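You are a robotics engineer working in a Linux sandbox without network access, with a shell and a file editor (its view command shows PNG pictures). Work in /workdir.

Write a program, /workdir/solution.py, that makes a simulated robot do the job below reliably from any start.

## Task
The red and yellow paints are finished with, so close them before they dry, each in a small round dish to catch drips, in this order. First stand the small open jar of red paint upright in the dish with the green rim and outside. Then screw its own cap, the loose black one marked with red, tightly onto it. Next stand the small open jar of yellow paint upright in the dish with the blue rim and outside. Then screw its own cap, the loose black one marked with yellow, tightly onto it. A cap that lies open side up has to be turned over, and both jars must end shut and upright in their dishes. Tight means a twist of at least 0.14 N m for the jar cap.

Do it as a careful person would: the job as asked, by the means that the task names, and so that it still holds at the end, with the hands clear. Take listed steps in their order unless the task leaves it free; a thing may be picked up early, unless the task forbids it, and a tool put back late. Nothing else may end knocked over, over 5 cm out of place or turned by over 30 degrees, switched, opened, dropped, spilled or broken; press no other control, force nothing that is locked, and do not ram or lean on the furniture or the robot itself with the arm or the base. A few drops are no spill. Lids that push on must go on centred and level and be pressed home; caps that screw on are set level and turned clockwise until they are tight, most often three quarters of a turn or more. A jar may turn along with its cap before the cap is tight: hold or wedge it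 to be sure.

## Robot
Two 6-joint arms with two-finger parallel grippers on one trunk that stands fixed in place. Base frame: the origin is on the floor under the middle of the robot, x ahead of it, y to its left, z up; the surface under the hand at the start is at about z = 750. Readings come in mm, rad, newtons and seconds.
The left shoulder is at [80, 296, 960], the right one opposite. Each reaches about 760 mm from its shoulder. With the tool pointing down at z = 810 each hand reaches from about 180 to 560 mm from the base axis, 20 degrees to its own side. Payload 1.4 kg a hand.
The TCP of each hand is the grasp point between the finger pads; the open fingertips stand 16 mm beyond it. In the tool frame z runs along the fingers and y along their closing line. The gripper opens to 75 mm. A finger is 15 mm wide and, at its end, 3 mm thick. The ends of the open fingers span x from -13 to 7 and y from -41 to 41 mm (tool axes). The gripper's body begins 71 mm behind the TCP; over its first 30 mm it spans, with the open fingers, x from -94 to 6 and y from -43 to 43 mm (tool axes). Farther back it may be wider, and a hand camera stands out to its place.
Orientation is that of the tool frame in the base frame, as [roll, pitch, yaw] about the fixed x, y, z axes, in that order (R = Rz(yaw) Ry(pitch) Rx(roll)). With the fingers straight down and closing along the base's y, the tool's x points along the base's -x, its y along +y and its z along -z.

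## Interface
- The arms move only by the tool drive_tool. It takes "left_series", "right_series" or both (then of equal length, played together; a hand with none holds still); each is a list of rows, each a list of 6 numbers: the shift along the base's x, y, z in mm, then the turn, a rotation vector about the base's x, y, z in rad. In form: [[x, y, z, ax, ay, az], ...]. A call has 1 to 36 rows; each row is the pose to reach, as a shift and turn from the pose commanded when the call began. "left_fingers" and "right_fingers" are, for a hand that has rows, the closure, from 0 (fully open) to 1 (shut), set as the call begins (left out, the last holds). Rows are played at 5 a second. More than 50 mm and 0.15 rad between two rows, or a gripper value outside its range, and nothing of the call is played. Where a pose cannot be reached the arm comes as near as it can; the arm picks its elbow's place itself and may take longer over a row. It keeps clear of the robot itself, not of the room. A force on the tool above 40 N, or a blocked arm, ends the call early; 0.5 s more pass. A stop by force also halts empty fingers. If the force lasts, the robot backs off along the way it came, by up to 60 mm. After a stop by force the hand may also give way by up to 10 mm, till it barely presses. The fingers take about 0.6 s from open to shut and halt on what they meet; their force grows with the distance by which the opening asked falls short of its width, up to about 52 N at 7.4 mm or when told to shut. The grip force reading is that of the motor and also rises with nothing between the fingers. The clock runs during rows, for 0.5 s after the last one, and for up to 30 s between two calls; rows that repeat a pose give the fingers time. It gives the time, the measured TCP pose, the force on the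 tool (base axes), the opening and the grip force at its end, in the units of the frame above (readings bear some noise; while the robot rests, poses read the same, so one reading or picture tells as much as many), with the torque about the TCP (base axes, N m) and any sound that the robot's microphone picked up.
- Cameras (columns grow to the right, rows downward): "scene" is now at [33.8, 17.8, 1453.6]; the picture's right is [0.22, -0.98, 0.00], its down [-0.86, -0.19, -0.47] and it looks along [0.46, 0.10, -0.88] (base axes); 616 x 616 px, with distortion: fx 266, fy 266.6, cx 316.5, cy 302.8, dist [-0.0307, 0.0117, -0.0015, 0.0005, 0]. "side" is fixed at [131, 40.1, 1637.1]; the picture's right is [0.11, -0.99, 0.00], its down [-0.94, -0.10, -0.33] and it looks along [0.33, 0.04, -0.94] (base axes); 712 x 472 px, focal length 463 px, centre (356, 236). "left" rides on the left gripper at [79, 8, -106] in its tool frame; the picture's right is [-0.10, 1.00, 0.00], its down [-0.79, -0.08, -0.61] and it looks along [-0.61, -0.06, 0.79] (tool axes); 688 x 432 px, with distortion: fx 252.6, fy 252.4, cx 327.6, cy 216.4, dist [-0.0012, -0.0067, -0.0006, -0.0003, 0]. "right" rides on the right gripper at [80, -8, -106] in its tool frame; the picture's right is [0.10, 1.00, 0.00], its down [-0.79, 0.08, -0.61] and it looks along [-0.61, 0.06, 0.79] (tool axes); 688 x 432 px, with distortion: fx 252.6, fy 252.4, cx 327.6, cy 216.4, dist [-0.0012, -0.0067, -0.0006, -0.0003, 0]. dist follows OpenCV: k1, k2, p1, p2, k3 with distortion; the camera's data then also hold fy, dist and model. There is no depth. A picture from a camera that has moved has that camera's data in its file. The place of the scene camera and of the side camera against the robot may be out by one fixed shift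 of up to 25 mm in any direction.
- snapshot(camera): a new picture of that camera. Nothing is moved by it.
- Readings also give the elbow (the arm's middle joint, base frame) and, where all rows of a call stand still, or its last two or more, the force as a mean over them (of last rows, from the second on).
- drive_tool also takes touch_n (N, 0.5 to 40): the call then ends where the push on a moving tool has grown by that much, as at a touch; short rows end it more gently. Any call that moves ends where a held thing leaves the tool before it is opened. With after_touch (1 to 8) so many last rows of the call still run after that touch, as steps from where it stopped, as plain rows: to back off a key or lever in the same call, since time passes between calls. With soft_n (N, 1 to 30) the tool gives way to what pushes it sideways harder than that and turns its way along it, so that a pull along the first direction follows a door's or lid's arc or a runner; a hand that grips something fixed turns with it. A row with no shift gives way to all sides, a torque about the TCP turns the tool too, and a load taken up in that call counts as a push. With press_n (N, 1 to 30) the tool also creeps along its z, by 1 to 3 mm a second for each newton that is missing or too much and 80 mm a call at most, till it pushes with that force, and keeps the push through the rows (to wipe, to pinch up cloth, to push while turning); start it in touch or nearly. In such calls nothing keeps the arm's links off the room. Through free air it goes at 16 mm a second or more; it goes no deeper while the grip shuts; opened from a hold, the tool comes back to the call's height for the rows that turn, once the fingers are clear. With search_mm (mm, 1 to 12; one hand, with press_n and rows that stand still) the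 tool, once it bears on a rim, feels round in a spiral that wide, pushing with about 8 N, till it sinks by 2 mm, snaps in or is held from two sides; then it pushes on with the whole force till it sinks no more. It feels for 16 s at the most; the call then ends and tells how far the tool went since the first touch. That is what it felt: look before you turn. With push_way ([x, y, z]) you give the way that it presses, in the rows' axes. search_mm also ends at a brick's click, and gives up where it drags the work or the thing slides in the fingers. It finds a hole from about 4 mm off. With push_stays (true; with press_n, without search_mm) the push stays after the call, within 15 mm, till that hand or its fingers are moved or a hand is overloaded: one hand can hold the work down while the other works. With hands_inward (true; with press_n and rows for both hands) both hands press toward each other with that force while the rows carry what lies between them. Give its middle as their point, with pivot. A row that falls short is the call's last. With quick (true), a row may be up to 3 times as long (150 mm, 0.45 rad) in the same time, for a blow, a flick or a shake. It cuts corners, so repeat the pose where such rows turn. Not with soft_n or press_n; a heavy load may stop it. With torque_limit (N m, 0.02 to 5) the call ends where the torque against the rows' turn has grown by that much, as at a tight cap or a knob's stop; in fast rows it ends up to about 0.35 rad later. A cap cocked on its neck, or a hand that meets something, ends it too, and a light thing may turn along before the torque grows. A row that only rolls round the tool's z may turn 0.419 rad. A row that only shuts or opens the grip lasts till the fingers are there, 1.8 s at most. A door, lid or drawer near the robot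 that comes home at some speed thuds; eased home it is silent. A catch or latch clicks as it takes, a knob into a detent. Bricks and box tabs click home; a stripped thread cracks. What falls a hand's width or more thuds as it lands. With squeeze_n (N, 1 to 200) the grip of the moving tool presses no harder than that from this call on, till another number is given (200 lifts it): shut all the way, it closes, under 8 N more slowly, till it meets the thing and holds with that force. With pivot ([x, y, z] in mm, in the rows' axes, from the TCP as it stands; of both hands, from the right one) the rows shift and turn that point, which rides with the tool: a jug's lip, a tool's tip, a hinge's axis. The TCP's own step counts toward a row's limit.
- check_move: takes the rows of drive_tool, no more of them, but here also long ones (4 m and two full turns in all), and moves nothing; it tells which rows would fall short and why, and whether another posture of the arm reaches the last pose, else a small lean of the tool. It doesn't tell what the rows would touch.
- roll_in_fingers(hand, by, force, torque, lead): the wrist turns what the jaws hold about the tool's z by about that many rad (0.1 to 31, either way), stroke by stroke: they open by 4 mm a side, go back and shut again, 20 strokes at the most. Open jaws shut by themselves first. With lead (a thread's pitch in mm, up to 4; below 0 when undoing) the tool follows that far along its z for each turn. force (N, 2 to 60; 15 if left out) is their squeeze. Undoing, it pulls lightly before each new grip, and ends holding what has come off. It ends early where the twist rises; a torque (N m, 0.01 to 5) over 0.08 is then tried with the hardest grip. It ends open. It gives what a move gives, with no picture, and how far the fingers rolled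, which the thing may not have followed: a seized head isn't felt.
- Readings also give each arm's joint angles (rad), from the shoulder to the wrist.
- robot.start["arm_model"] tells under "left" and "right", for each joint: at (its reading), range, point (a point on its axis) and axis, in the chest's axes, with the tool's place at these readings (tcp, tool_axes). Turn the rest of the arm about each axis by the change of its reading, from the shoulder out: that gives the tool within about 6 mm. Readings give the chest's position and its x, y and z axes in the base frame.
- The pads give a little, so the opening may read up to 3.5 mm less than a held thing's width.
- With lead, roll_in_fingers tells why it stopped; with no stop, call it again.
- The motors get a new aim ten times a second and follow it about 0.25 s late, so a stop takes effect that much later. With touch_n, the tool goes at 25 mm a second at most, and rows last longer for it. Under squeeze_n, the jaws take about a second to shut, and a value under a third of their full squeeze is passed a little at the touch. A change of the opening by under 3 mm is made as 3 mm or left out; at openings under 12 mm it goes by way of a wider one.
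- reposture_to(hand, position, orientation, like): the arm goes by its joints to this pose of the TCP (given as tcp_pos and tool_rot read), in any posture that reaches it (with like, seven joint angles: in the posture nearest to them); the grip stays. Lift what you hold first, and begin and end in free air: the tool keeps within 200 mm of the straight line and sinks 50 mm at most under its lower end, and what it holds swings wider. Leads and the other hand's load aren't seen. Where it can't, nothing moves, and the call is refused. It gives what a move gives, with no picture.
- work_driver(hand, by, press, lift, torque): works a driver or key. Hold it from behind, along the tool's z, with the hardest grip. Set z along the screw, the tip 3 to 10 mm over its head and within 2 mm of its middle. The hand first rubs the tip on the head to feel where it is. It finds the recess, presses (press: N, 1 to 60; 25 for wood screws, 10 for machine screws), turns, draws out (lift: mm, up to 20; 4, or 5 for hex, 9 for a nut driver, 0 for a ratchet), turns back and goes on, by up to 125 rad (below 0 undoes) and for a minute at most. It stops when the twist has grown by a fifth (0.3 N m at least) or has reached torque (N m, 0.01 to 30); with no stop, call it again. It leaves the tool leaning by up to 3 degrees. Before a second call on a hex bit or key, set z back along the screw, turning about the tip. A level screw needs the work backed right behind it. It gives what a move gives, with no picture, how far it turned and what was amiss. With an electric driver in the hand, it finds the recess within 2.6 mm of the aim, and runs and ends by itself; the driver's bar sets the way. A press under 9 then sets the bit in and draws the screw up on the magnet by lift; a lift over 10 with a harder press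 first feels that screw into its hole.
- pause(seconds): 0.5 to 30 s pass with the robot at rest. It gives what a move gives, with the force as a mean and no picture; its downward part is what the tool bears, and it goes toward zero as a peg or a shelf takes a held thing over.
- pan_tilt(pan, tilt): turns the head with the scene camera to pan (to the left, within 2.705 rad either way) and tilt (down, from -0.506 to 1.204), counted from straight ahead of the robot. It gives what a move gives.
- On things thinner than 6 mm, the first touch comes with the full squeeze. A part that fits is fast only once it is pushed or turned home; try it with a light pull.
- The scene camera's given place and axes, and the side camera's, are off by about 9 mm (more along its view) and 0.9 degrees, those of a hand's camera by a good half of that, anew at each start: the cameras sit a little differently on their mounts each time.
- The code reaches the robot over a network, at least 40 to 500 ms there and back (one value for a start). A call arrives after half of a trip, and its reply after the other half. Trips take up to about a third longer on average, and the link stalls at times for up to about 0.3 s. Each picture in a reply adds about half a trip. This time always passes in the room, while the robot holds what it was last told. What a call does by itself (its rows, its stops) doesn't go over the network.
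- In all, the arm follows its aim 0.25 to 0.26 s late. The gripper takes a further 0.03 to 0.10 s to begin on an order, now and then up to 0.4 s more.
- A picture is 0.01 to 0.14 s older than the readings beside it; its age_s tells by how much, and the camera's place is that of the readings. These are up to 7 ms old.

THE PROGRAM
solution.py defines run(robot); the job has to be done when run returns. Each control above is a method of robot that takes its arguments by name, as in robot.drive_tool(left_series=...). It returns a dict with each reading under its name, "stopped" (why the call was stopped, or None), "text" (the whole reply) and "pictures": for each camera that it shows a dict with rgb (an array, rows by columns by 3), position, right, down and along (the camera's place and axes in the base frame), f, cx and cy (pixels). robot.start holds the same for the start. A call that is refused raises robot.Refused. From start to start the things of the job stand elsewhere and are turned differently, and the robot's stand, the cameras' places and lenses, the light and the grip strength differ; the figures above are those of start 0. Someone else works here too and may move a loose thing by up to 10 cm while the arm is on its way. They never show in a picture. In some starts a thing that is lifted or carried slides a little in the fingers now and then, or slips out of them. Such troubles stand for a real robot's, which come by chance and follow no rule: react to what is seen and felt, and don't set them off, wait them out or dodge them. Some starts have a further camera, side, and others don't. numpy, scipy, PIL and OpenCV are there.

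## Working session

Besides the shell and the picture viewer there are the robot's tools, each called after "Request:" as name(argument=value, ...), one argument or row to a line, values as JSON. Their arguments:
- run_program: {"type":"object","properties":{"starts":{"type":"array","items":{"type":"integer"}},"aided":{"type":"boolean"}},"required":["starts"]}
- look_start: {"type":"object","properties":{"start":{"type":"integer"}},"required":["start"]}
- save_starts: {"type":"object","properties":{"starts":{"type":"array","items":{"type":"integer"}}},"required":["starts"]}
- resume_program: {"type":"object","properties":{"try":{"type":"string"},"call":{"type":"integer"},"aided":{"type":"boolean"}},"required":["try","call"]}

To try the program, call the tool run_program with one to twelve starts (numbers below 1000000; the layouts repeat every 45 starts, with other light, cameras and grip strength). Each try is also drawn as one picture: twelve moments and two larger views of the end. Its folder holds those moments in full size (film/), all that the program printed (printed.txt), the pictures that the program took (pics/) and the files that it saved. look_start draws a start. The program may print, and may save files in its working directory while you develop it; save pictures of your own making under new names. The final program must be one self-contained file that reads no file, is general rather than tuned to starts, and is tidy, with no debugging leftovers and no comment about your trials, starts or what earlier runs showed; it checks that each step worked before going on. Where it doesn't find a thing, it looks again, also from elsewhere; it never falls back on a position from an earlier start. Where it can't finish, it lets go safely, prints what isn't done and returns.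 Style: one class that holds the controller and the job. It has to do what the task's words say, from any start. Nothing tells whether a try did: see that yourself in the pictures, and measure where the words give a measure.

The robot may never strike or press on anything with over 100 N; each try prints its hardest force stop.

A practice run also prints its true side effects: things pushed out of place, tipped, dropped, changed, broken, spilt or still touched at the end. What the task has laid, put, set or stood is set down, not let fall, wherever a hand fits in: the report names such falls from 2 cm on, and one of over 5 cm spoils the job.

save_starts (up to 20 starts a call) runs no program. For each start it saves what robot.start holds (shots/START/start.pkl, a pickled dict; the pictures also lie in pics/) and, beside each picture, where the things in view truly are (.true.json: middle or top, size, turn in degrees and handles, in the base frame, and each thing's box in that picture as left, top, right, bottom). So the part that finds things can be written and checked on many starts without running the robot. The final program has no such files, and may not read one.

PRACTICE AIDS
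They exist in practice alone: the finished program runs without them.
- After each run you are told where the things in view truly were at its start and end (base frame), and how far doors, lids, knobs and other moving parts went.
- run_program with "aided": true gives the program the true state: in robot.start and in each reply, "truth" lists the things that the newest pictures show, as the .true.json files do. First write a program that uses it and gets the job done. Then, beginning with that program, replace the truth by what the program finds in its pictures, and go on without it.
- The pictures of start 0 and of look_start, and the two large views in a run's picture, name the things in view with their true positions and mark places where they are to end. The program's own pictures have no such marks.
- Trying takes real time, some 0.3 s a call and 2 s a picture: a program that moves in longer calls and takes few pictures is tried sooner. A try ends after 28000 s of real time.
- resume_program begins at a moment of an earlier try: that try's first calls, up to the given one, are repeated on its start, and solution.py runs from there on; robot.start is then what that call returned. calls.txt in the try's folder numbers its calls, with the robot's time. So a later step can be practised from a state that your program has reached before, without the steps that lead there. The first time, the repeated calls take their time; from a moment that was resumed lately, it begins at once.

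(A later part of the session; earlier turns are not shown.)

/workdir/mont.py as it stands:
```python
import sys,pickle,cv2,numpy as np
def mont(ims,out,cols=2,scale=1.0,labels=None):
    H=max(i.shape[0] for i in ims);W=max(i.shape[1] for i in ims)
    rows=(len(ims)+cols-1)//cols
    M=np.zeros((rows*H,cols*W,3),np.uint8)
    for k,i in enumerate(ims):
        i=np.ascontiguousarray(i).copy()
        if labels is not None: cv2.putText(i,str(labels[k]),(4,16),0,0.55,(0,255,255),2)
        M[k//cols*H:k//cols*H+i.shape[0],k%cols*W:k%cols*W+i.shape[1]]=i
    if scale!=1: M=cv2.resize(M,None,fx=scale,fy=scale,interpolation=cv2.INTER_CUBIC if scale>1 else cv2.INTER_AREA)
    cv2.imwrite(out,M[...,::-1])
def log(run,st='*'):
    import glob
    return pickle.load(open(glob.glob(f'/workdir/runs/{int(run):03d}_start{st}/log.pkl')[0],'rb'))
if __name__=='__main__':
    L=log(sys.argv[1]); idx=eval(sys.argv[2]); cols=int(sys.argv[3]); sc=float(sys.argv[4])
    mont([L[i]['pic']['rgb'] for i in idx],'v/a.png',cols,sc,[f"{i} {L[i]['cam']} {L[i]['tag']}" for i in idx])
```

```bash
cd /workdir; cat src/b_arm.py
```

```text
class PaintCloser:
    """The controller of both arms and the job that they do."""

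    def __init__(self, robot):
        self.robot = robot
        self.reading = robot.start
        self.arms = {hand: self.make_arm(hand) for hand in SIDE}
        self.spots, self.hues = np.zeros((0, 3)), np.zeros(0)
        self.lift = 0.0             # how much higher the arms stand over the table than they are told to
        self.scene_pose = None
        self.things = {}            # (kind, colour): the middle of its foot
        self.clutter = np.zeros((0, 4))

    # ------------------------------------------------------------ the arms' model

    def make_arm(self, hand):
        start = self.robot.start
        model, chest = start["arm_model"][hand], np.array(start["chest position"])
        p, R = self.read_pose(hand)
        camera = make_view(hand, start["pictures"][hand])
        told = ((camera.p - p) @ R, R.T @ camera.R)
        at = np.array(model["at"])[JOINTS]
        return SimpleNamespace(
            at=at, limits=np.array(model["range"])[JOINTS], points=np.array(model["point"])[JOINTS] + chest,
            axes=unit(np.array(model["axis"])[JOINTS]), tcp=np.array(model["tcp"]) + chest,
            tool=Rotation.from_matrix(np.array(model["tool_axes"]).T).as_matrix(),
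            told_mount=told, mount=told, zero=np.zeros(6), fixes=[], fix_weights=None,
            joints=at.copy(), aim=at.copy(), aim_pose=(p, R), lag=np.array([-PLAY, PLAY]),
            strain=np.zeros(6), width=OPEN, load=None)

    def read_pose(self, hand):
        return (np.array(self.reading[hand + "_tcp_pos"]),
                Rotation.from_euler("xyz", self.reading[hand + "_tool_rot"]).as_matrix())

    def chain(self, hand, joints):
        """The tool's place, axes and Jacobian by the arm's plain model."""
        arm = self.arms[hand]
        R, shift, points, axes = np.eye(3), np.zeros(3), [], []
        for point, axis, step in zip(arm.points, arm.axes, turn(arm.axes * (joints - arm.at)[:, None])):
            points.append(R @ point + shift)
            axes.append(R @ axis)
            shift, R = shift + R @ (point - step @ point), R @ step
        p = R @ arm.tcp + shift
        return p, R @ arm.tool, np.vstack([np.cross(axes, p - points).T, np.transpose(axes)])

    def true_chain(self, hand, joints):
        """The same with the joints' true zeros and what the cameras found at postures like this."""
        arm = self.arms[hand]
        p, R, jacobian = self.chain(hand, joints + arm.zero)
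        p = p + self.lift * UP
        if arm.fixes:
            fix = self.kinship(joints[None], np.array([f[0] for f in arm.fixes]))[0] @ arm.fix_weights
            p, R = p + fix[:3], turn(fix[3:]) @ R
        return p, R, jacobian

    @staticmethod
    def kinship(a, b):
        gap = (((a[:, None] - b) * [1, 1, 1, 0.7, 0.7, 0.4]) ** 2).sum(2)
        return np.exp(-gap / 0.5) + 0.3 * np.exp(-gap / 0.02)

    def add_fix(self, hand, joints, p, R):
        """Remember where the tool truly was at these joint readings; older finds count less."""
        arm = self.arms[hand]
        model_p, model_R, _ = self.chain(hand, joints + arm.zero)
        arm.fixes.append((joints, np.r_[p - model_p - self.lift * UP, turn_between(R, model_R)]))
        postures, errors = (np.array(column) for column in zip(*arm.fixes))
        doubt = np.r_[np.full(len(postures) - 1, 0.2), 0.02]
        arm.fix_weights = np.linalg.solve(self.kinship(postures, postures) + np.diag(doubt), errors)

    def solve(self, hand, p, R, joints, chain=None):
        """The joint readings for a pose of the tool, near the given ones; None if it is out of reach."""
        limits, scale = self.arms[hand].limits, np.array([1, 1, 1, 200, 200, 200])
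        for _ in range(40):
            at_p, at_R, jacobian = (chain or self.true_chain)(hand, joints)
            error = np.r_[p - at_p, turn_between(R, at_R)] * scale
            if np.linalg.norm(error) < 0.03:
                return joints
            jacobian = jacobian * scale[:, None]
            step = np.linalg.solve(jacobian.T @ jacobian + 20 * np.eye(6), jacobian.T @ error)
            joints = joints + step * min(1, 0.4 / np.abs(step).max())
            if chain is None:
                joints = np.clip(joints, limits[:, 0] + 0.04, limits[:, 1] - 0.04)
        return None

    def posture(self, hand, p, R, like="down"):
        """The joint readings for a pose, elbow up, and the room that they leave; None if out of reach."""
        joints = self.solve(hand, p, R, np.array(POSTURES[like]))
        if joints is None:
            return None, 0.0
        limits = self.arms[hand].limits
        return joints, min((joints - limits[:, 0]).min(), (limits[:, 1] - joints).min(), joints[2] - 0.4)

    def pose(self, hand):
        return self.true_chain(hand, self.arms[hand].joints)[:2]

    def heading_to(self, hand, p):
        """The heading of a place as seen from the hand's shoulder."""
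        way = p - self.arms[hand].points[0]
        return np.arctan2(way[1], way[0])

    # ------------------------------------------------------------ moving

    def pace(self, hand, start, end):
        """How many rows at full speed a short way between two postures takes."""
        (start_p, start_R, _), (p, R, _) = self.chain(hand, start), self.chain(hand, end)
        return max(np.linalg.norm(p - start_p) / 32, np.linalg.norm(turn_between(R, start_R)) / 0.1)

    def send(self, hand, aims, **options):
        """Play joint aims as rows and take up the readings."""
        arm = self.arms[hand]
        aims = [a + share * (b - a) for a, b in zip([arm.aim] + aims, aims)
                for share in np.linspace(0, 1, 2 + int(0.75 * self.pace(hand, a, b)))[1:]]
        for first in range(0, len(aims), 36):
            poses = [self.chain(hand, aim)[:2] for aim in aims[first:first + 36]]
            rows = [[*map(float, p - arm.aim_pose[0]), *map(float, turn_between(R, arm.aim_pose[1]))]
                    for p, R in poses]
            self.reading = self.robot.drive_tool(**{hand + "_series": rows}, **options)
            arm.aim, arm.aim_pose = aims[first:first + 36][-1], poses[-1]
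            arm.width = self.reading[hand + "_width"]
            rough = np.array(self.reading[hand + "_joint angles"])[JOINTS]
            exact = self.solve(hand, *self.read_pose(hand), rough, self.chain)
            arm.joints = rough if exact is None else exact
            if self.reading["stopped"]:
                arm.aim, arm.aim_pose, arm.strain = arm.joints, self.read_pose(hand), np.zeros(6)
                raise Setback(f"the {hand} arm {self.reading['stopped']}")

    def follow(self, hand, path, push=0.0, learn=True):
        """Lead the joints along a path, ahead of it by their friction and by what a push downwards needs."""
        arm = self.arms[hand]
        expected, lead, aims = arm.joints, arm.aim - arm.strain, []
        way = np.zeros(6)
        for joints in path:
            moves = np.abs(joints - expected) > STEP
            way = np.where(moves, np.sign(joints - expected), way)
            lead = np.where(moves | (way * (joints - expected) > 0), joints + np.where(way > 0, arm.lag[1], arm.lag[0]), lead)
            expected = np.where(moves, joints, expected)
            arm.strain = -push / 1000 * self.true_chain(hand, joints)[2][2] / STIFFNESS
            aims.append(lead + arm.strain)
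        self.send(hand, aims + aims[-1:])
        if learn:
            for k, sign in enumerate((-1, 1)):
                lag = sign * np.clip(sign * (arm.aim - arm.joints), -0.5 * PLAY, 3 * PLAY)
                arm.lag[k] += 0.4 * (way == sign) * (lag - arm.lag[k])

    @staticmethod
    def eased(length):
        """Shares of a way of so many rows at full speed, with a gentle start and end."""
        count = int(np.ceil(length + min(3, 2 * np.sqrt(length)) + 1e-6))
        speed = np.minimum(np.minimum(np.arange(1, count + 1), np.arange(count, 0, -1)), 4)
        return np.cumsum(speed) / speed.sum()

    def line(self, hand, p, R, speed):
        """The joints' path for a straight way of the tool, at so many mm a row."""
        joints = self.arms[hand].joints
        start_p, start_R = self.pose(hand)
        swing, path = turn_between(R, start_R), []
        for share in self.eased(max(np.linalg.norm(p - start_p), 300 * np.linalg.norm(swing)) / speed):
            joints = self.solve(hand, start_p + share * (p - start_p), turn(share * swing) @ start_R, joints)
            if joints is None:
                raise Setback(f"the {hand} arm cannot reach along its way")
            path.append(joints)
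        return path

    def move(self, hand, p, R=None, speed=25.0, within=None):
        """Move the tool straight to a true pose; with within, correct till it is that near."""
        R = self.pose(hand)[1] if R is None else R
        self.follow(hand, self.line(hand, p, R, speed))
        for _ in range(6 if within else 0):
            at_p, at_R = self.pose(hand)
            if np.linalg.norm(at_p - p) < within and np.linalg.norm(turn_between(R, at_R)) < 0.01 * within:
                break
            self.follow(hand, self.line(hand, p, R, speed))

    def swing(self, hand, joints):
        """Go to a posture with all joints moving evenly."""
        start = self.arms[hand].joints
        stops = np.linspace(start, joints, 11)
        pace = max(self.pace(hand, a, b) for a, b in zip(stops, stops[1:]))
        self.follow(hand, [start + share * (joints - start) for share in self.eased(10 * pace)])

    def travel(self, hand, p, R, like="down"):
        """Go to a pose in free air, by way of higher ones if something stands between."""
        goal = self.posture(hand, p, R, like)[0]
        if goal is None:
            raise Setback(f"the {hand} arm cannot reach {np.round(p)}")
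        start, (start_p, start_R) = self.arms[hand].joints, self.pose(hand)
        body, posts = self.hand_points(hand), self.posts()

        def room(joints):
            at_p, at_R, _ = self.true_chain(hand, joints)
            points = at_p + body @ at_R.T
            return min(clearance(points, posts).min(), points[:, 2].min() - TABLE)

        needed = min(25, room(start) - 3, room(goal) - 3)
        for rise in (0, 30, 60, 100):
            stops = [self.solve(hand, start_p + rise * UP, start_R, start), self.solve(hand, p + rise * UP, R, goal)]
            stops = [own if stop is None else stop for stop, own in zip(stops, (start, goal))]
            if all(room(stops[0] + share * (stops[1] - stops[0])) > needed for share in np.linspace(0, 1, 20)):
                break
        for joints in stops + [goal]:
            if np.abs(joints - self.arms[hand].joints).max() > 0.03:
                self.swing(hand, joints)

    def go_to(self, hand, station):
        x, y, z, heading, lean = station
        self.travel(hand, np.array([x, SIDE[hand] * y, z], float),
                    tool_turn(SIDE[hand] * np.radians(heading), np.radians(lean)))

    def grip(self, hand, width, force=200):
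        """Set the fingers' opening; at 0 they shut with this force. Returns the opening that they reach."""
        rows = 8 if width == 0 else 3
        self.send(hand, [self.arms[hand].aim] * rows, squeeze_n=force, **{hand + "_fingers": 1 - width / OPEN})
        return self.arms[hand].width

    def hand_points(self, hand, width=None):
        arm = self.arms[hand]
        return hand_points(arm.width if width is None else width, arm.mount[0])
```

```bash
cd /workdir; cat src/c_see.py
```

```text
    # ------------------------------------------------------------ where the cameras are

    def take(self, camera):
        """A new picture, with its camera placed by the arm's model or as it was mapped."""
        view = make_view(camera, self.robot.snapshot(camera=camera)["pictures"][camera])
        if camera not in SIDE:
            if self.scene_pose:
                view.p, view.R = self.scene_pose
            return view
        arm = self.arms[camera]
        R = view.R @ arm.told_mount[1].T
        joints = self.solve(camera, view.p - R @ arm.told_mount[0], R, arm.joints, self.chain)
        view.joints = arm.joints = arm.joints if joints is None else joints
        view.p, view.R = self.camera_pose(camera, view.joints)
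        self.hide_fingers(view, arm.width)
        return view

    def camera_pose(self, hand, joints):
        p, R, _ = self.true_chain(hand, joints)
        place, axes = self.arms[hand].mount
        return p + R @ place, R @ axes

    def tool_view(self, view):
        """The same picture with its camera placed in the tool frame."""
        place, axes = self.arms[view.camera].mount
        return SimpleNamespace(**{**vars(view), "p": place, "R": axes})

    def hide_fingers(self, view, width):
        own, fingers = self.tool_view(view), finger_points(width)
        hidden = np.zeros(view.free.shape, np.uint8)
        for side in (1, -1):
            pixels = project(own, fingers[side * fingers[:, 1] >= 0])
            cv2.fillConvexPoly(hidden, cv2.convexHull(np.round(pixels).astype(np.int32)), 1)
        hidden[int(project(own, np.array([7.0, 0, -45]))[1]):] = 1
        view.free = 1 - cv2.dilate(hidden, np.ones((5, 5))).astype(np.float32)

    def pair_spots(self, view, p, R, tolerance):
        """Which of a view's spots are which landmarks, if its camera is at this pose."""
        if not len(view.rays) or not len(self.spots):
            return np.zeros(0, int), np.zeros(0, int)
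        gaps = np.linalg.norm(view.rays[:, None] - unit(self.spots - p) @ R, axis=2)
        gaps += np.abs(wrap(view.hues[:, None] - self.hues)) > 0.6
        own = np.nonzero(gaps.min(1) < tolerance)[0]
        return own, gaps.argmin(1)[own]

    def fit_camera(self, view, R, tolerances, doubt):
        """Fit a camera's pose to the landmarks, from the axes R on; doubt is that of the view's own pose.

        Returns the pose and how many spots agree with it.
        """
        x = np.r_[0, 0, 0, turn_between(R, view.R)]
        pivot = view.p + 130 * view.R[:, 2]

        def pose(x):
            return pivot + x[:3] + turn(x[3:]) @ (view.p - pivot), turn(x[3:]) @ view.R

        def errors(x):
            p, R = pose(x)
            reach = np.linalg.norm(self.spots[known] - p, axis=1, keepdims=True)
            miss = ((self.spots[known] - p) / reach @ R - view.rays[own]) / np.hypot(0.001, 0.2 / reach)
            return np.r_[(miss / (1 + (miss ** 2).sum(1, keepdims=True) / 4) ** 0.35).ravel(),
                         x / np.repeat(doubt, 3)]

        x[:3] = (turn(x[3:]) - np.eye(3)) @ (pivot - view.p)
        for tolerance in tolerances:
            own, known = self.pair_spots(view, *pose(x), tolerance)
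            x = least_squares(errors, x, x_scale=np.repeat([1, 0.005], 3), method="lm").x
        return *pose(x), len(self.pair_spots(view, *pose(x), 0.008)[0])

    def match_roughly(self, view):
        """Place a camera whose pose may be off by many degrees; True if enough spots agree."""
        seen, known = view.rays @ view.R.T, unit(self.spots - view.p)
        own, other = np.nonzero((np.linalg.norm(seen[:, None] - known, axis=2) < 0.28)
                                & (np.abs(wrap(view.hues[:, None] - self.hues)) < 0.5))
        seen, known = seen[own], known[other]
        guesses = [turn(b * spin) @ turn(np.cross(a, b)) for a, b in zip(seen, known)
                   for spin in np.arange(-0.15, 0.16, 0.03)]
        guesses.sort(key=lambda g: -np.exp(-((seen @ g.T - known) ** 2).sum(1) / 0.02 ** 2).sum())
        fits = [self.fit_camera(view, g @ view.R, (0.035, 0.025, 0.015, 0.01), (20, 0.08)) for g in guesses[:8]]
        p, R, count = max(fits, key=lambda fit: fit[2], default=(None, None, 0))
        if count >= 7:
            view.p, view.R = p, R
        return count >= 7

    def add_spots(self, view):
        new = np.setdiff1d(np.arange(len(view.rays)), self.pair_spots(view, view.p, view.R, 0.025)[0])
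        ways = view.rays[new] @ view.R.T
        self.spots = np.r_[self.spots, view.p + ways * (TABLE - view.p[2]) / ways[:, 2:]]
        self.hues = np.r_[self.hues, view.hues[new]]

    def find_mount(self, hand, views):
        """Place a hand's camera against its open fingertips."""
        own = self.tool_view(views[0])
        marks = FINGER_MARK * np.array([[1, 1, 1], [1, -1, 1]])
        for level in (70, 50, 100):
            grey = np.percentile([view.rgb.mean(2) for view in views], level, axis=0)
            pixels = [finger_mark(grey, guess) for guess in project(own, marks)]
            if all(pixel is not None for pixel in pixels):
                shift = least_squares(lambda d: (project(own, marks - d) - pixels).ravel(), np.zeros(3)).x
                self.arms[hand].mount = (own.p + shift, own.R)
                return
        raise Setback(f"the {hand} camera does not show its fingertips clearly")

    def adjust(self, views, tolerance):
        """Fit the cameras, the landmarks, the joints' zeros and the cameras' tilts to each other."""
        pairs = [self.pair_spots(view, view.p, view.R, tolerance) for view in views]
        counts = np.bincount(np.concatenate([known for _, known in pairs]), minlength=len(self.spots))
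        first_spot = 6 * len(views)
        first_arm = {"left": first_spot + 2 * len(counts), "right": first_spot + 2 * len(counts) + 9}
        size = first_arm["right"] + 10
        for _ in range(6):
            normal, slope = 1e-4 * np.eye(size), np.zeros(size)

            def add(error, columns, jacobian, doubt):
                error, jacobian = error / doubt, jacobian / np.reshape(doubt, (-1, 1))
                normal[np.ix_(columns, columns)] += jacobian.T @ jacobian
                slope[columns] += jacobian.T @ error

            for k, (view, (own, known)) in enumerate(zip(views, pairs)):
                columns = list(range(6 * k, 6 * k + 6))
                for ray, j in zip(view.rays[own] @ view.R.T, known):
                    reach = np.linalg.norm(self.spots[j] - view.p)
                    way = (self.spots[j] - view.p) / reach
                    across = (np.eye(3) - np.outer(way, way)) / reach
                    add(way - ray, columns + [first_spot + 2 * j, first_spot + 2 * j + 1],
                        np.c_[-across, np.cross(np.eye(3), ray).T * -1, across[:, :2]],
                        np.hypot(0.001, np.linalg.norm(way - ray) / 1.5))
                if view.camera not in SIDE:
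                    add(np.r_[view.p - view.told[0], turn_between(view.R, view.told[1])], columns,
                        np.eye(6), np.repeat([25, 0.03], 3))
                    continue
                arm, first = self.arms[view.camera], first_arm[view.camera]
                p, R = self.camera_pose(view.camera, view.joints)
                tcp, _, jacobian = self.true_chain(view.camera, view.joints)
                jacobian[:3] += np.cross(jacobian[3:].T, p - tcp).T
                tilt = np.r_[np.cross(R.T, p - tcp).T, R]
                add(np.r_[view.p - p, turn_between(view.R, R)], columns + list(range(first, first + 9)) + [size - 1],
                    np.c_[np.eye(6), -jacobian, -tilt, -np.eye(6)[2]], np.repeat([1.2, 0.005], 3))
            for hand, first in first_arm.items():
                arm = self.arms[hand]
                add(np.r_[arm.zero, turn_between(arm.told_mount[1].T, arm.mount[1].T)], list(range(first, first + 9)),
                    np.eye(9), np.array([0.02, 0.02, 0.02, 0.06, 0.06, 0.06, 0.008, 0.008, 0.008]))
            add(np.array([self.lift]), [size - 1], np.eye(1), 5.0)

            step = -np.linalg.solve(normal, slope)
            for view, change in zip(views, step[:first_spot].reshape(-1, 6)):
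                view.p, view.R = view.p + change[:3], turn(change[3:]) @ view.R
            self.spots[:, :2] += step[first_spot:first_arm["left"]].reshape(-1, 2)
            self.lift += step[-1]
            for hand, first in first_arm.items():
                arm = self.arms[hand]
                tilt = turn(arm.mount[1] @ step[first + 6:first + 9])
                anchor = FINGER_MARK * [1, 0, 1]
                arm.zero = arm.zero + step[first:first + 6]
                arm.mount = (anchor + tilt @ (arm.mount[0] - anchor), tilt @ arm.mount[1])
        self.spots, self.hues = self.spots[counts >= 2], self.hues[counts >= 2]

    def note_fix(self, view):
        place, axes = self.arms[view.camera].mount
        R = view.R @ axes.T
        self.add_fix(view.camera, view.joints, view.p - R @ place, R)

    def map_table(self, scene, hand_views):
        """Map the table's spots and calibrate both arms by them; returns the views that were placed."""
        for hand, views in hand_views.items():
            self.find_mount(hand, views)
            for view in views:
                self.hide_fingers(view, OPEN)
        views = [scene] + [view for views in hand_views.values() for view in views]
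        for view in views:
            view.told = (view.p, view.R)
            view.rays, view.hues = find_spots(view)
        self.add_spots(scene)
        placed = [scene]
        for view in 2 * views[1:]:
            if not any(view is other for other in placed) and self.match_roughly(view):
                self.add_spots(view)
                placed.append(view)
        if any(sum(view.camera == hand for view in placed) < 3 for hand in SIDE):
            raise Setback("the hand cameras find too few landmarks on the table")
        self.adjust(placed, 0.02)
        for view in placed:
            view.rays, view.hues = find_spots(view)
            self.add_spots(view)
        self.adjust(placed, 0.012)
        self.adjust(placed, 0.006)
        self.scene_pose = (scene.p, scene.R)
        for view in placed[1:]:
            self.note_fix(view)
        return placed

    def survey(self):
        """Look over the table with all cameras; the arms end parked."""
        for hand in SIDE:
            self.go_to(hand, PARK)
        self.robot.pan_tilt(pan=0.0, tilt=1.05)
        scene, hand_views = self.take("scene"), {hand: [] for hand in SIDE}
        for hand, views in hand_views.items():
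            for station in SURVEY:
                self.go_to(hand, station)
                views.append(self.take(hand))
            self.go_to(hand, PARK)
        return self.map_table(scene, hand_views)

    def look(self, hand):
        """A picture of a hand's camera, placed by the landmarks; it also corrects the arm's model."""
        view = self.take(hand)
        view.rays, view.hues = find_spots(view)
        p, R, view.agree = self.fit_camera(view, view.R, (0.035, 0.02, 0.01), (1.5, 0.008))
        if view.agree >= 3:
            view.p, view.R = p, R
            self.note_fix(view)
        return view

    # ------------------------------------------------------------ where the things are

    @staticmethod
    def scan(views, kind, colour, xs, ys, height=TABLE, step=2.0):
        """The feet in a range, and how much the views look as if such a thing stood on each."""
        feet = table_grid(step, xs, ys).reshape(-1, 3) + (height - TABLE) * UP
        parts = np.array_split(feet, len(feet) // 5000 + 1)
        return feet, np.concatenate([joint_likeness(views, kind, colour, part) for part in parts])

    def find_near(self, view, kind, colour, foot, reach=12):
        """The exact foot of a thing near the given one, or None if the view does not show it there."""
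        feet, scores = self.scan([view], kind, colour, foot[0] + np.array([-reach, reach + 1]),
                                 foot[1] + np.array([-reach, reach + 1]), foot[2], 1.0)
        if scores.max() < 0.45:
            return None
        return sharpen(view, kind, feet[scores > 0.95 * scores.max()].mean(0))

    def find_anywhere(self, views, kind, colour):
        """The foot of a thing wherever it is on the table, or None."""
        feet, scores = self.scan(views, kind, colour, (190, 780), (-360, 360), step=4.0 if kind == "dish" else 3.0)
        found = []
        while scores.max() > 0.3 and len(found) < 4:
            foot = feet[scores.argmax()]
            scores[np.linalg.norm(feet - foot, axis=1) < (60 if kind == "dish" else 20)] = 0
            near, close = self.scan(views, kind, colour, foot[0] + np.array([-5, 6]), foot[1] + np.array([-5, 6]), step=1.0)
            foot, score = near[close > 0.97 * close.max()].mean(0), close.max()
            if kind == "dish":
                score *= self.dish_colour(views, colour, foot)
            found.append((score, foot))
        score, foot = max(found, key=lambda item: item[0], default=(0, None))
        return foot if score > 0.35 else None

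    @staticmethod
    def dish_colour(views, colour, foot):
        """From 0 to 1: how clearly the dish at this foot has a rim and an outside of this colour."""
        outside = np.vstack([ring(DISH_R - 0.5, DISH_H), ring(DISH_R - 1, DISH_H - 4, -70, 70, 12),
                             ring(DISH_R - 3, DISH_H - 9, -70, 70, 12)])
        shares = {name: np.nan_to_num([probe(view, name, foot[None], outside)[0] for view in views]).max()
                  for _, name in PAINTS}
        return ramp(shares[colour], 0, 0.08) * shares[colour] / (sum(shares.values()) + 1e-6)

    def map_clutter(self, views):
        """Thin posts wherever no view sees through to the table, other than at the things of the job."""
        grid = table_grid(4.0, (230, 800), (-450, 450))

        def filled(height):
            shown, clear = 0, 0
            for view in views:
                pixels = project(view, grid + height * UP)
                seen = sample(view.free, pixels) > 0.99
                thing = sample(cv2.dilate(colour_maps(view)["thing"], np.ones((3, 3))), pixels)
                shown, clear = shown + seen, clear + (seen & (thing < 0.4))
            cells = ndimage.binary_closing((shown >= 3) & (clear <= 0.15 * shown), np.ones((3, 3)))
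            return ndimage.binary_opening(cells, np.ones((3, 3)))

        low, tall = filled(9), filled(29)
        tops = np.maximum(low * CAP_H, (tall | low & ndimage.binary_dilation(tall, iterations=4)) * (JAR_H + 3))
        for (kind, _), foot in self.things.items():
            tops[np.linalg.norm(grid - foot, axis=2) < SIZES[kind][0] + (15 if kind == "dish" else 4)] = 0
        self.clutter = np.c_[grid[tops > 0][:, :2], np.full((tops > 0).sum(), 1.5), TABLE + tops[tops > 0]]

    def posts(self, *but):
        """All that stands on the table as posts (x, y, radius, top), but for the given things."""
        own = [[*foot[:2], SIZES[name[0]][0], foot[2] + SIZES[name[0]][1]]
               for name, foot in self.things.items() if name not in but]
        return np.r_[self.clutter, np.reshape(own, (-1, 4))]

    def take_stock(self, views):
        for paint, dish in PAINTS:
            for name in (("jar", paint), ("cap", paint), ("dish", dish)):
                foot = self.find_anywhere(views, *name)
                if foot is not None:
                    self.things[name] = foot
        self.map_clutter(views)
```

```bash
cd /workdir; cat src/d_hold.py; cat src/dev.py; cat t4.py t5.py; cat mk.sh blob.py
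```

```text
    # ------------------------------------------------------------ picking up and setting down

    def room(self, hand, p, R, width, posts):
        """How far the hand keeps from the posts and the table, with more asked of its far parts."""
        body = self.hand_points(hand, width)
        points, far = p + body @ R.T, np.linalg.norm(body - GRIP, axis=1)
        posts = posts[np.linalg.norm(posts[:, :2] - p[:2], axis=1) < 260]
        gaps = np.minimum(clearance(points, posts), np.where(far > 45, points[:, 2] - TABLE, np.inf))
        return (gaps - 0.05 * np.maximum(far - 30, 0)).min()

    def best_heading(self, hand, kind, foot, lean, posts):
        """The merit of the best heading for holding a thing that stands there, and that heading."""
        straight, options = self.heading_to(hand, foot), []
        for aside in np.radians(np.arange(-90, 91, 5)):
            p, R = grip_pose(foot, straight + aside, lean, TIP_HEIGHT[kind])
            room = min(self.room(hand, p, R, AJAR, posts), self.room(hand, p, R, 30, posts) + 3, 8)
            options.append((room - 2 * abs(aside), straight + aside, p, R))
        best = (-np.inf, straight)
        for merit, heading, p, R in sorted(options, key=lambda option: -option[0])[:16]:
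            if merit > best[0]:
                joints, spare = self.posture(hand, p, R)
                if joints is not None and self.solve(hand, p + HOVER * UP, R, joints) is not None:
                    best = max(best, (merit - 30 * max(0.3 - spare, 0), heading))
        return best

    def plan_grip(self, name, hands, leans, goal=None):
        """The hand, heading and lean for taking a thing and, if there is a goal, for bringing it there."""
        plans = []
        for hand in hands:
            for lean in np.radians(leans):
                merit, heading = self.best_heading(hand, name[0], self.things[name], lean, self.posts(name))
                if goal and np.isfinite(merit):
                    foot = self.things[goal] + DISH_FLOOR * UP
                    merit = min(merit, self.best_heading(hand, name[0], foot, lean, self.posts(name, goal))[0])
                plans.append((merit - 3 * lean, hand, heading, lean))
        merit, *plan = max(plans)
        if merit < -12:
            raise Setback(f"no hand can get at the {name[1]} {name[0]}")
        return plan

    def clear_way(self, hand):
        """Park the other arm."""
        for other in SIDE:
            if other != hand and np.linalg.norm(self.pose(other)[0] - np.array(PARK[:3]) * [1, SIDE[other], 1]) > 30:
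                self.go_to(other, PARK)

    def refind(self, view, name, reach=12):
        """Bring a thing's place up to date from a near view."""
        foot = self.find_near(view, *name, self.things[name], reach)
        if foot is None:
            raise Setback(f"the {name[1]} {name[0]} is not where it was")
        self.things[name] = foot
        return foot

    def pick(self, name, hand, heading, lean):
        """Take a thing from where it stands and lift it a little."""
        arm, tip = self.arms[hand], TIP_HEIGHT[name[0]]
        self.clear_way(hand)
        p, R = grip_pose(self.things[name], heading, lean, tip)
        self.travel(hand, p + HOVER * UP, R)
        self.grip(hand, AJAR)
        for rise in (SIZES[name[0]][1] - tip + 14, 0):
            foot = self.refind(self.look(hand), name)
            p, R = grip_pose(foot, heading, lean, tip)
            self.move(hand, p + rise * UP, R, speed=12, within=2.0)
        width = self.grip(hand, 0)
        if not 26 < width < 34.5:
            raise Setback(f"the fingers shut to {width} mm on the {name[1]} {name[0]}")
        p, R = self.pose(hand)
        arm.load = SimpleNamespace(name=name, foot=(foot - p) @ R, axis=UP @ R, lean=lean, width=width)
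        del self.things[name]

    def check_hold(self, hand):
        arm = self.arms[hand]
        if arm.width < arm.load.width - 6:
            name, arm.load = arm.load.name, None
            raise Setback(f"the {name[1]} {name[0]} slipped out of the fingers")

    def load_foot(self, hand):
        p, R = self.pose(hand)
        return p + R @ self.arms[hand].load.foot

    def bring(self, hand, foot, R=None, **how):
        """Move straight so that the held thing's foot comes to this place."""
        R = self.pose(hand)[1] if R is None else R
        self.move(hand, foot - R @ self.arms[hand].load.foot, R, **how)
        self.check_hold(hand)

    def lower(self, hand, foot, R):
        """Lower the held thing onto this place till it is borne; returns the height of its foot."""
        self.bring(hand, foot + 6 * UP, R, speed=8, within=1.5)
        for depth in np.arange(0.5, 16, 2.5):
            self.follow(hand, self.line(hand, foot - depth * UP - R @ self.arms[hand].load.foot, R, 4), learn=False)
            height = self.load_foot(hand)[2]
            if height > foot[2] - depth + 2:
                return height
        raise Setback("nothing bears the held thing where it was to stand")

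    def let_go(self, hand):
        """Open the fingers where the held thing stands, and rise."""
        arm = self.arms[hand]
        self.send(hand, [arm.joints] * 2)
        self.grip(hand, AJAR)
        arm.load = None
        p, R = self.pose(hand)
        self.move(hand, p + HOVER * UP, R, speed=15)

    def stand_in_dish(self, jar, dish):
        hand, heading, lean = self.plan_grip(jar, SIDE, (0, 15, 25, 35, 40, 45, 50), dish)
        self.pick(jar, hand, heading, lean)
        clear = (JAR_H + 14) * UP
        self.bring(hand, self.load_foot(hand) + clear, speed=10)
        self.look(hand)
        floor = self.things[dish] + DISH_FLOOR * UP
        R = tool_turn(self.best_heading(hand, "jar", floor, lean, self.posts(dish))[1], lean)
        self.bring(hand, self.things[dish] + clear, R, speed=18)
        floor = self.refind(self.look(hand), dish) + DISH_FLOOR * UP
        height = self.lower(hand, floor, R)
        self.say("floor", height - TABLE)
        self.things[jar] = self.load_foot(hand)
        self.let_go(hand)
        self.refind(self.look(hand), jar)

    # ------------------------------------------------------------ turning a cap over

    def handover_poses(self, giver, lean):
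        """Where the cap is handed over, the way its open side faces there, and both tools' axes."""
        side = SIDE[giver]
        facing = unit(np.array([0.25, 0.95 * side, -0.17]))
        across = -unit(np.cross(facing, UP))
        give = np.c_[np.cross(across, -facing), across, -facing] @ turn([0, -lean, 0])
        take = np.c_[side * across, np.cross(facing, side * across), facing]
        return np.array([440.0, 30.0 * side, TABLE + 100]), facing, give, take

    def free_spot(self, hand, near):
        """A bare place on the table close to the given one, where this hand can work upright."""
        feet = table_grid(10.0, (290, 480), (-200, 201)).reshape(-1, 3)
        merit = 4 * np.minimum(clearance(feet, self.posts()), 60) - 0.2 * np.linalg.norm(feet - near, axis=1)
        for foot in feet[np.argsort(-merit)]:
            if all(np.linalg.norm((foot - self.arms[h].points[0])[:2]) < 470 for h in SIDE):
                return foot

    def turn_over(self, cap):
        giver, heading, lean = self.plan_grip(cap, SIDE, (30, 35, 40, 45))
        taker = "left" if giver == "right" else "right"
        self.pick(cap, giver, heading, lean)
        self.bring(giver, self.load_foot(giver) + 60 * UP, speed=15)
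        self.look(giver)
        place, facing, give, take = self.handover_poses(giver, lean)
        self.travel(giver, place - give @ self.arms[giver].load.foot, give, "give")
        self.bring(giver, place, give, within=2.0)
        self.look(giver)
        self.grip(taker, AJAR + 6)
        self.travel(taker, place - 70 * facing, take, "take")
        for gap in (45, 25, 6):
            self.move(taker, self.load_foot(giver) - gap * facing, take, speed=10, within=2.0)
            self.look(taker)
            self.say("cap at", self.load_foot(giver), self.pose(taker)[0])
        width = self.grip(taker, 0)
        self.look(taker)
        p, R = self.pose(taker)
        self.arms[taker].load = SimpleNamespace(name=cap, foot=(self.load_foot(giver) + CAP_H * facing - p) @ R,
                                                axis=-facing @ R, lean=0.0, width=width)
        self.grip(giver, AJAR + 6)
        self.arms[giver].load = None
        p, R = self.pose(giver)
        self.move(giver, p - 60 * R[:, 2], R, speed=15)
        self.look(taker)
        self.clear_way(taker)
        spot = self.free_spot(taker, place)
        R = tool_turn(self.best_heading(taker, "cap", spot, 0.0, self.posts())[1])
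        self.travel(taker, spot + 70 * UP, R)
        self.look(taker)
        self.lower(taker, spot, R)
        self.things[cap] = self.load_foot(taker) * [1, 1, 0] + TABLE * UP
        self.let_go(taker)
        self.refind(self.look(taker), cap)


import pickle, time, traceback
np.set_printoptions(precision=2, suppress=True, linewidth=190)
class Dev(PaintCloser):
    def __init__(self, robot):
        self.logf=open('dev.txt','w'); self.views=[]; self.trk=[]; self.tag=''
        if 'BLOB' in globals():
            import base64,zlib
            vars(self).update(pickle.loads(zlib.decompress(base64.b64decode(BLOB))));self.robot=robot;self.reading=dict(robot.start);self.reading.setdefault('time',0)
            for a in self.arms.values(): vars(a).setdefault('strain',np.zeros(6))
        else: super().__init__(robot)
    def truth(self,near=None):
        T=self.last.get('truth') or [];out=[]
        for t in T:
            s=str(t)
            m=t['centre']
            if near is None or m is None or np.linalg.norm(np.array(m)[:2]-near[:2])<40: out.append('%s %s y%d t%d'%(t['name'][-4:],[int(x) for x in m],t['yaw'],t['tilt']))
        self.say('   TRUTH',' | '.join(out))
    def say(self,*a):
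        print('%6.1f'%self.reading['time'],*a,file=self.logf,flush=True)
    def take(self,camera):
        rb=self.robot
        class W:
            def snapshot(s,camera):
                self.last=rb.snapshot(camera=camera);return self.last
        self.robot=W()
        try: v=super().take(camera)
        finally: self.robot=rb
        pass; self.views.append(v); v.tag=self.tag; v.time=self.reading['time']; v.prior=(v.p,v.R)
        if camera in SIDE: v.mount=self.arms[camera].mount; v.width=self.arms[camera].width
        return v
    def look(self,hand):
        v=super().look(hand)
        self.say('  look',len(self.views)-1,hand,'spots',len(v.rays),v.agree,'d',(v.p+130*v.R[:,2])-(v.prior[0]+130*v.prior[1][:,2]),np.degrees(turn_between(v.R,v.prior[1])))
        return v
    def send(self,hand,aims,**o):
        try: super().send(hand,aims,**o)
        finally:
            r=self.reading;a=self.arms[hand]
            self.trk.append(dict(t=r['time'],hand=hand,tag=self.tag,aim=a.aim.copy(),q=a.joints.copy(),pose=self.pose(hand),F=r[hand+'_contact_force'],T=r[hand+'_ft_torque'],w=a.width,gf=r[hand+'_gripper_force'],J=self.chain(hand,a.joints)[2]))
            extra=[l for l in r['text'].split('\n') if not l.startswith(('time','left','right','chest','head'))]
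            if extra: self.say('  TEXT',extra)
    def dump(self):
        out=[]
        for v in self.views:
            d=dict(vars(v)); d['rgb']=cv2.imencode('.png',np.round(v.rgb).astype(np.uint8))[1]; d['maps']=None; d['free']=np.packbits(v.free>0.5); out.append(d)
        pickle.dump(dict(views=out,trk=self.trk,state={k:v for k,v in vars(self).items() if k not in('robot','logf','views','trk','reading','last')}),open('dump.pkl','wb'))
def devrun(robot,f):
    d=Dev(robot)
    try: f(d)
    except Exception: d.say(traceback.format_exc()); print(traceback.format_exc()[-600:])
    finally: d.dump()
def wrapcall(n):
    def g(self,*a,**k):
        t=time.process_time();old=self.tag;self.tag=n
        try:
            r=getattr(PaintCloser,n)(self,*a,**k)
            self.say(n,[x for x in a if isinstance(x,(str,tuple,float,np.ndarray)) and np.size(x)<9],'->',r,'cpu %.1f'%(time.process_time()-t))
            return r
        finally: self.tag=old
    setattr(Dev,n,g)
for n in('plan_grip','refind','pick','lower','let_go','grip'): wrapcall(n)
def run(robot):
    def f(d):
        cap,jar=('cap','red'),('jar','red');h='left';A=d.arms[h]
        d.things[jar][2]=TABLE+DISH_FLOOR
        d.pick(cap,*d.plan_grip(cap,[h],(0,)))
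        d.bring(h,d.load_foot(h)+70*UP,speed=15)
        rad=d.heading_to(h,d.things[jar])
        for hd in(0,1.3):
            R=tool_turn(rad+hd)
            d.bring(h,d.things[jar]+(JAR_H+45)*UP,R,within=1.5)
            foot=d.refind(d.look(h),jar)
        def st(tag):
            r=d.reading;p,R=d.pose(h)
            d.say(tag,'foot',d.load_foot(h)-foot,'head %.1f'%np.degrees(wrap(np.arctan2(-R[1,0],-R[0,0])-rad)),'tilt',np.degrees((R@A.load.axis)[:2]),'F',r[h+'_contact_force'],'T',r[h+'_ft_torque'],'lag',((A.aim-A.strain-A.joints)*1000).round(),A.width)
        def tr(): d.take(h);d.truth(foot)
        d.bring(h,foot+(JAR_H+3)*UP,R,speed=8,within=0.8);st('above');tr()
        d.follow(h,d.line(h,foot+(JAR_H-2)*UP-R@A.load.foot,R,3),learn=False);st('down');tr()
        for rr in(0.8,1.6,2.4,3.2):
            if d.load_foot(h)[2]<foot[2]+JAR_H-2.5: break
            q=A.joints;path=[]
            for o in ring(rr,JAR_H-1,0,360,17):
                q=d.solve(h,foot+o-R@A.load.foot,R,q);path.append(q)
            d.follow(h,path,push=4,learn=False);st('ring %.1f'%rr);tr()
        for k in range(2):
            d.follow(h,d.line(h,d.load_foot(h)-2*UP-R@A.load.foot,R,3),push=6,learn=False);st('press');tr()
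        c=d.load_foot(h)
        for hd in np.arange(0.9,-1.6,-0.4):
            R=tool_turn(rad+hd);z=d.load_foot(h)[2]
            d.follow(h,d.line(h,np.r_[c[:2],z]-R@A.load.foot,R,20),push=8,learn=False);st('turn');tr()
    devrun(robot,f)
def run(robot):
    def f(d):
        cap,jar=('cap','red'),('jar','red');h='left';A=d.arms[h]
        foot=d.things[jar];rad=d.heading_to(h,foot)
        def st(tag):
            r=d.reading;p,R=d.pose(h)
            d.say(tag,'foot',d.load_foot(h)-foot,'head %.1f'%np.degrees(wrap(np.arctan2(-R[1,0],-R[0,0])-rad)),'tilt',np.degrees((R@A.load.axis)[:2]),'F',r[h+'_contact_force'],'T',r[h+'_ft_torque'],'lag',((A.aim-A.strain-A.joints)*1000).round(),A.width)
        def tr(): d.take(h);d.truth(foot)
        def arc(c,a,b,speed=25,**k):
            q=A.joints;path=[]
            for s in d.eased(abs(b-a)*300/speed):
                R=tool_turn(rad+a+s*(b-a));q=d.solve(h,c-R@A.load.foot,R,q);path.append(q)
            d.follow(h,path,**k)
        hd=-1.5
        for F in(15,25,32):
            c=d.load_foot(h)
            d.follow(h,[A.joints]*2,learn=False);d.grip(h,AJAR)
            arc(c,hd,0);arc(c,0,1.3);d.move(h,c-tool_turn(rad+1.3)@A.load.foot,tool_turn(rad+1.3),within=1);st('back');d.grip(h,0);st('shut');tr()
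            c=d.load_foot(h);hd=1.3
            for k in range(4):
                arc(c,hd,hd-0.7,push=F,learn=False);hd-=0.7;st('turn %d'%F);tr()
        d.follow(h,[A.joints]*2,learn=False);d.let_go(h);d.go_to(h,PARK)
    devrun(robot,f)
#!/bin/bash
cd /workdir; cat src/[a-f]_*.py src/dev.py $1 > solution.py; python3 -m py_compile solution.py
import sys,pickle,glob,base64,zlib
D=pickle.load(open(glob.glob(f'/workdir/runs/{int(sys.argv[1]):03d}_*{sys.argv[2]}*/dump.pkl')[0],'rb'))
open('/workdir/blob_.py','w').write('BLOB=%r\n'%base64.b64encode(zlib.compress(pickle.dumps(D['state']))))
```

```bash
cd /workdir; ls runs | tail -30; ls runs/011_start0 runs/011_start0/film; cat vd.py; cat kin.py | head -60; cat runs/014*/dev.txt | cut -c1-220 | grep -v TRUTH | tail -30
```

```text
002_start1
003_start0
004_start10
005_start0
005_start10
006_start0
007_start0
008_start0
008_start10
009_start0
009_start10
010_start0
011_start0
011_start10
012_start0
013_start0
014_start0
runs/011_start0:
calls.txt
dev.txt
dump.pkl
film
film.png
pics
printed.txt
solution.py

runs/011_start0/film:
00_0s.png
01_9s.png
02_27s.png
03_41s.png
04_54s.png
05_94s.png
06_104s.png
07_128s.png
08_146s.png
09_164s.png
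10_197s.png
11_208s.png
import sys,os,pickle,glob,time
sys.path.insert(0,'/workdir')
_c=os.getcwd();os.chdir('/tmp')
from solution import *
os.chdir(_c)
from mont import mont
from kin import load
def dump(run,st='*'):
    D=pickle.load(open(glob.glob(f'/workdir/runs/{int(run):03d}_start{st}/dump.pkl')[0],'rb'))
    V=[]
    for d in D['views']:
        v=SimpleNamespace(**d);v.rgb=cv2.imdecode(v.rgb,1).astype(np.float32);v.free=np.unpackbits(v.free)[:v.rgb.shape[0]*v.rgb.shape[1]].reshape(v.rgb.shape[:2]).astype(np.float32);V.append(v)
    c=PaintCloser.__new__(PaintCloser);vars(c).update(D['state']);c.V=V;c.trk=D['trk']
    return c
def u8(a): return np.clip(a,0,255).astype(np.uint8)
def orthoview(v,xs=(150,850),ys=(-480,480),step=1.0,z=TABLE):
    g=table_grid(step,xs,ys)+(z-TABLE)*UP
    return u8(sample(v.rgb,project(v,g)))[::-1,::-1].copy()
def crop(v,pt,half=60,scale=3,marks=()):
    c=project(v,np.array(pt,float)) if len(pt)==3 else np.array(pt,float)
    M=np.float32([[scale,0,-(c[0]-half)*scale],[0,scale,-(c[1]-half)*scale]])
    im=cv2.warpAffine(u8(v.rgb),M,(int(2*half*scale),)*2,flags=cv2.INTER_CUBIC)
    for P,col in marks:
        for q in project(v,P): cv2.circle(im,tuple(np.round((M@np.r_[q,1])*16).astype(int).tolist()),12,col,-1,cv2.LINE_AA,4)
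    return im[::-1,::-1] if v.camera in SIDE else im
if __name__=='__main__':
    c=dump(sys.argv[1],sys.argv[2]);idx=list(eval(sys.argv[3]));cols=int(sys.argv[4]);sc=float(sys.argv[5])
    mont([u8(c.V[i].rgb)[::-1,::-1] if c.V[i].camera in SIDE else u8(c.V[i].rgb) for i in idx],'/workdir/v/a.png',cols,sc,[f"{i} {c.V[i].camera} {c.V[i].tag}" for i in idx])
import numpy as np, pickle
from scipy.spatial.transform import Rotation as Rot
def rv(v): return Rot.from_rotvec(v).as_matrix()
def tool(az, tilt, roll=0.0):
    """fingers lean by tilt (deg) toward azimuth az (deg); camera on the side away from az at roll 0"""
    R0=np.diag([-1.,1,-1])
    return rv([0,0,np.radians(az)])@rv([0,-np.radians(tilt),0])@R0@rv([0,0,np.radians(roll)])
class Arm:
    def __init__(s,start,h):
        m=start['arm_model'][h]; idx=[0,1,3,4,5,6]; s.idx=idx
        c=np.array(start['chest position'])
        s.q0=np.array(m['at'])[idx]; s.rng=np.array(m['range'])[idx]
        s.pt=np.array(m['point'])[idx]+c; s.ax=np.array(m['axis'])[idx]; s.ax/=np.linalg.norm(s.ax,axis=1)[:,None]
        s.p0=np.array(m['tcp'])+c; s.R0=Rot.from_matrix(np.array(m['tool_axes']).T).as_matrix()
    def fk(s,q,full=False):
        R=np.eye(3);t=np.zeros(3);P=[];A=[]
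        for i in range(6):
            P.append(R@s.pt[i]+t);A.append(R@s.ax[i])
            a=s.ax[i];th=q[i]-s.q0[i];K=np.array([[0,-a[2],a[1]],[a[2],0,-a[0]],[-a[1],a[0],0]])
            Ri=np.eye(3)+np.sin(th)*K+(1-np.cos(th))*K@K
            t=t+R@(s.pt[i]-Ri@s.pt[i]);R=R@Ri
        p=R@s.p0+t;Rt=R@s.R0
        P=np.array(P);A=np.array(A)
        J=np.vstack([np.cross(A,p-P).T,A.T])
        return (p,Rt,J,P,A) if full else (p,Rt)
    def ik(s,p,R,q=None,n=60,lim=True):
        q=s.q0.copy() if q is None else np.array(q,float)
        W=np.array([1,1,1,200,200,200.])
        for _ in range(n):
            pp,RR,J,_,_=s.fk(q,True)
            e=np.r_[p-pp,Rot.from_matrix(R@RR.T).as_rotvec()]*W
            if np.linalg.norm(e)<0.05:break
            Jw=J*W[:,None]
            dq=np.linalg.solve(Jw.T@Jw+25*np.eye(6),Jw.T@e)
            dq*=min(1,0.4/np.abs(dq).max())
            q=q+dq
            if lim:q=np.clip(q,s.rng[:,0],s.rng[:,1])
        return q,np.linalg.norm(e),min((q-s.rng[:,0]).min(),(s.rng[:,1]-q).min())
def load(s): return pickle.load(open(f'/workdir/shots/{s}/start.pkl','rb'))
 273.6 grip ['left', 46.0] -> 45.9 cpu 0.0
 284.5 back foot [-5.39  2.13 27.88] head 74.7 tilt [-0.15  0.08] F [0.1, -0.1, 1.2] T [0.0, -0.03, -0.03] lag [-0. 11.  0.  4.  1.  0.] 45.9
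 286.9 grip ['left'] -> 30.7 cpu 0.0
 286.9 shut foot [-6.39  2.48 27.11] head 74.7 tilt [0.14 0.07] F [-0.4, 0.1, 1.3] T [0.02, -0.06, -0.01] lag [ 1.  8. -0.  3.  2.  1.] 30.7
 290.3 turn 15 foot [-5.98  3.23 26.34] head 35.2 tilt [0.78 0.04] F [-1.3, 1.5, 13.6] T [0.0, -0.34, 0.09] lag [  5.  -2.   6.  -7.  -1. -12.] 30.7
 293.7 turn 15 foot [-5.76  2.93 26.13] head -4.9 tilt [0.9  0.04] F [2.0, -0.2, 14.4] T [-0.04, -0.31, 0.02] lag [  7.  -5.   9.  -8.   4. -11.] 30.7
 297.2 turn 15 foot [-6.35  2.59 25.67] head -45.3 tilt [ 0.49 -0.14] F [2.5, -1.1, 10.0] T [-0.06, -0.14, 0.05] lag [  3. -20.  12.  -4.   8. -10.] 30.7
 300.6 turn 15 foot [-7.08  2.88 25.28] head -85.5 tilt [ 0.46 -0.1 ] F [3.5, -1.5, 12.3] T [-0.08, -0.11, 0.04] lag [  3. -19.   9.  -2.  10.  -8.] 30.7
 303.4 grip ['left', 46.0] -> 45.6 cpu 0.0
 316.3 back foot [-7.56  3.02 24.66] head 74.7 tilt [0.33 0.21] F [-0.5, 0.7, -2.0] T [0.03, 0.01, 0.01] lag [  3. -16.  -0.  -4.  -2.   7.] 45.6
 318.7 grip ['left'] -> 31.3 cpu 0.0
 318.7 shut foot [-6.46  2.75 25.42] head 74.8 tilt [0.03 0.3 ] F [2.1, -1.3, 0.2] T [0.0, 0.06, -0.05] lag [  3. -12.  -1.  -1.  -2.   5.] 31.3
 322.3 turn 25 foot [-9.42  6.97 23.72] head 36.0 tilt [ 1.4  -0.31] F [0.9, 0.9, 21.6] T [0.08, -0.4, 0.1] lag [ 13.  -2.  -2. -14.  -2. -20.] 31.3
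 325.7 turn 25 foot [-9.87  8.4  23.58] head -4.6 tilt [ 1.66 -0.99] F [2.7, 1.3, 21.4] T [-0.04, -0.49, 0.07] lag [ 12.  -8.   3. -22.  -6. -12.] 31.3
 329.1 turn 25 foot [-10.62   7.32  23.86] head -45.1 tilt [ 0.82 -0.93] F [1.1, 2.0, 20.0] T [-0.12, -0.32, 0.15] lag [  4. -16.  -3.  -9.  -8. -13.] 31.3
 332.5 turn 25 foot [-10.79   7.34  23.58] head -85.0 tilt [ 0.64 -0.66] F [1.8, -1.1, 19.7] T [-0.04, -0.32, 0.05] lag [  5. -13.  -6.  -6.  -4. -14.] 31.3
 335.5 grip ['left', 46.0] -> 46.2 cpu 0.0
 348.4 back foot [-11.79   7.46  23.16] head 74.8 tilt [0.23 0.12] F [1.1, 0.9, -1.9] T [-0.02, -0.02, 0.0] lag [  1. -13.   6.  -4.  -4.   3.] 46.2
 350.9 grip ['left'] -> 31.3 cpu 0.0
 350.9 shut foot [-10.91   7.29  23.71] head 74.9 tilt [-0.04  0.33] F [2.3, 0.4, -0.2] T [0.02, 0.0, 0.01] lag [  2. -10.   4.   1.  -2.   3.] 31.3
 354.4 turn 32 foot [-16.16   8.67  20.99] head 36.3 tilt [ 1.87 -0.06] F [1.5, 0.3, 26.5] T [0.19, -0.48, 0.14] lag [  7.  -9.  -3. -15.   4. -30.] 31.3
 357.9 turn 32 foot [-18.1    8.06  21.52] head -4.2 tilt [ 2.51 -0.28] F [1.3, 0.0, 26.2] T [0.06, -0.51, 0.1] lag [  4. -14.   6. -29.  17. -27.] 31.3
 361.2 turn 32 foot [-22.59  11.07  21.25] head -44.3 tilt [ 2.61 -0.68] F [1.5, -1.8, 25.9] T [-0.09, -0.59, 0.07] lag [  3. -21.  -0. -30.  17. -27.] 31.3
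 364.6 turn 32 foot [-24.15  15.42  19.65] head -84.5 tilt [ 2.35 -1.5 ] F [-0.3, -1.6, 26.4] T [-0.09, -0.6, 0.09] lag [  1. -19. -10. -27.   5. -27.] 31.3
 368.6 grip ['left', 46.0] -> 46.2 cpu 0.0
 371.1 let_go ['left'] -> None cpu 0.0
```

```bash
cd /workdir; ./py vd.py 11 0 "range(18,30)" 3 0.8; cut -c1-150 runs/011_start0/dev.txt | grep -n "look" | tail -14
```

```text
10:  98.6   look 15 right spots 6 6 d [-0.67  0.21 -1.29] [-0.08  0.19 -0.04]
11: 104.2   look 16 right spots 10 9 d [ 1.93 -2.6  -2.87] [-0.82 -0.15 -0.21]
17: 118.6   look 17 right spots 17 16 d [-1.23  0.22 -1.05] [-0.05  0.16  0.47]
21: 134.2   look 18 left spots 13 13 d [0.98 1.55 0.1 ] [-0.01  0.01  0.22]
23: 137.0   look 19 left spots 7 7 d [ 0.62  0.34 -0.1 ] [-0.09  0.03  0.04]
27: 144.1   look 20 left spots 9 9 d [-0.38 -0.02 -0.47] [ 0.08  0.18 -0.03]
28: 155.8   look 21 left spots 25 17 d [-0.41 -2.84 -0.6 ] [ 0.04 -0.35 -0.22]
30: 165.6   look 22 right spots 7 7 d [ 1.52 -1.79 -0.11] [-0.23 -0.03  0.01]
32: 168.9   look 23 right spots 6 6 d [-0.    0.39  0.06] [-0.13  0.05  0.13]
34: 172.3   look 24 right spots 5 5 d [ 0.41 -0.82 -0.79] [-0.07  0.16 -0.09]
37: 175.0   look 25 right spots 6 6 d [ 0.19  0.23 -0.09] [ 0.    0.05 -0.05]
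39: 179.6   look 26 right spots 9 8 d [-0.08 -0.25 -0.01] [ 0.01 -0.01  0.06]
40: 194.4   look 27 right spots 9 6 d [ 2.47 -1.14 -0.76] [-0.2  -0.22 -0.22]
44: 208.2   look 28 right spots 8 7 d [-0.35  0.15 -0.57] [-0.08  0.04  0.08]Traceback (most recent call last):
  File "/workdir/vd.py", line 28, in <module>
    mont([u8(c.V[i].rgb)[::-1,::-1] if c.V[i].camera in SIDE else u8(c.V[i].rgb) for i in idx],'/workdir/v/a.png',cols,sc,[f"{i} {c.V[i].camera} {c.V[i].tag}" for i in idx])
                                       ~~~^^^
IndexError: list index out of range
```

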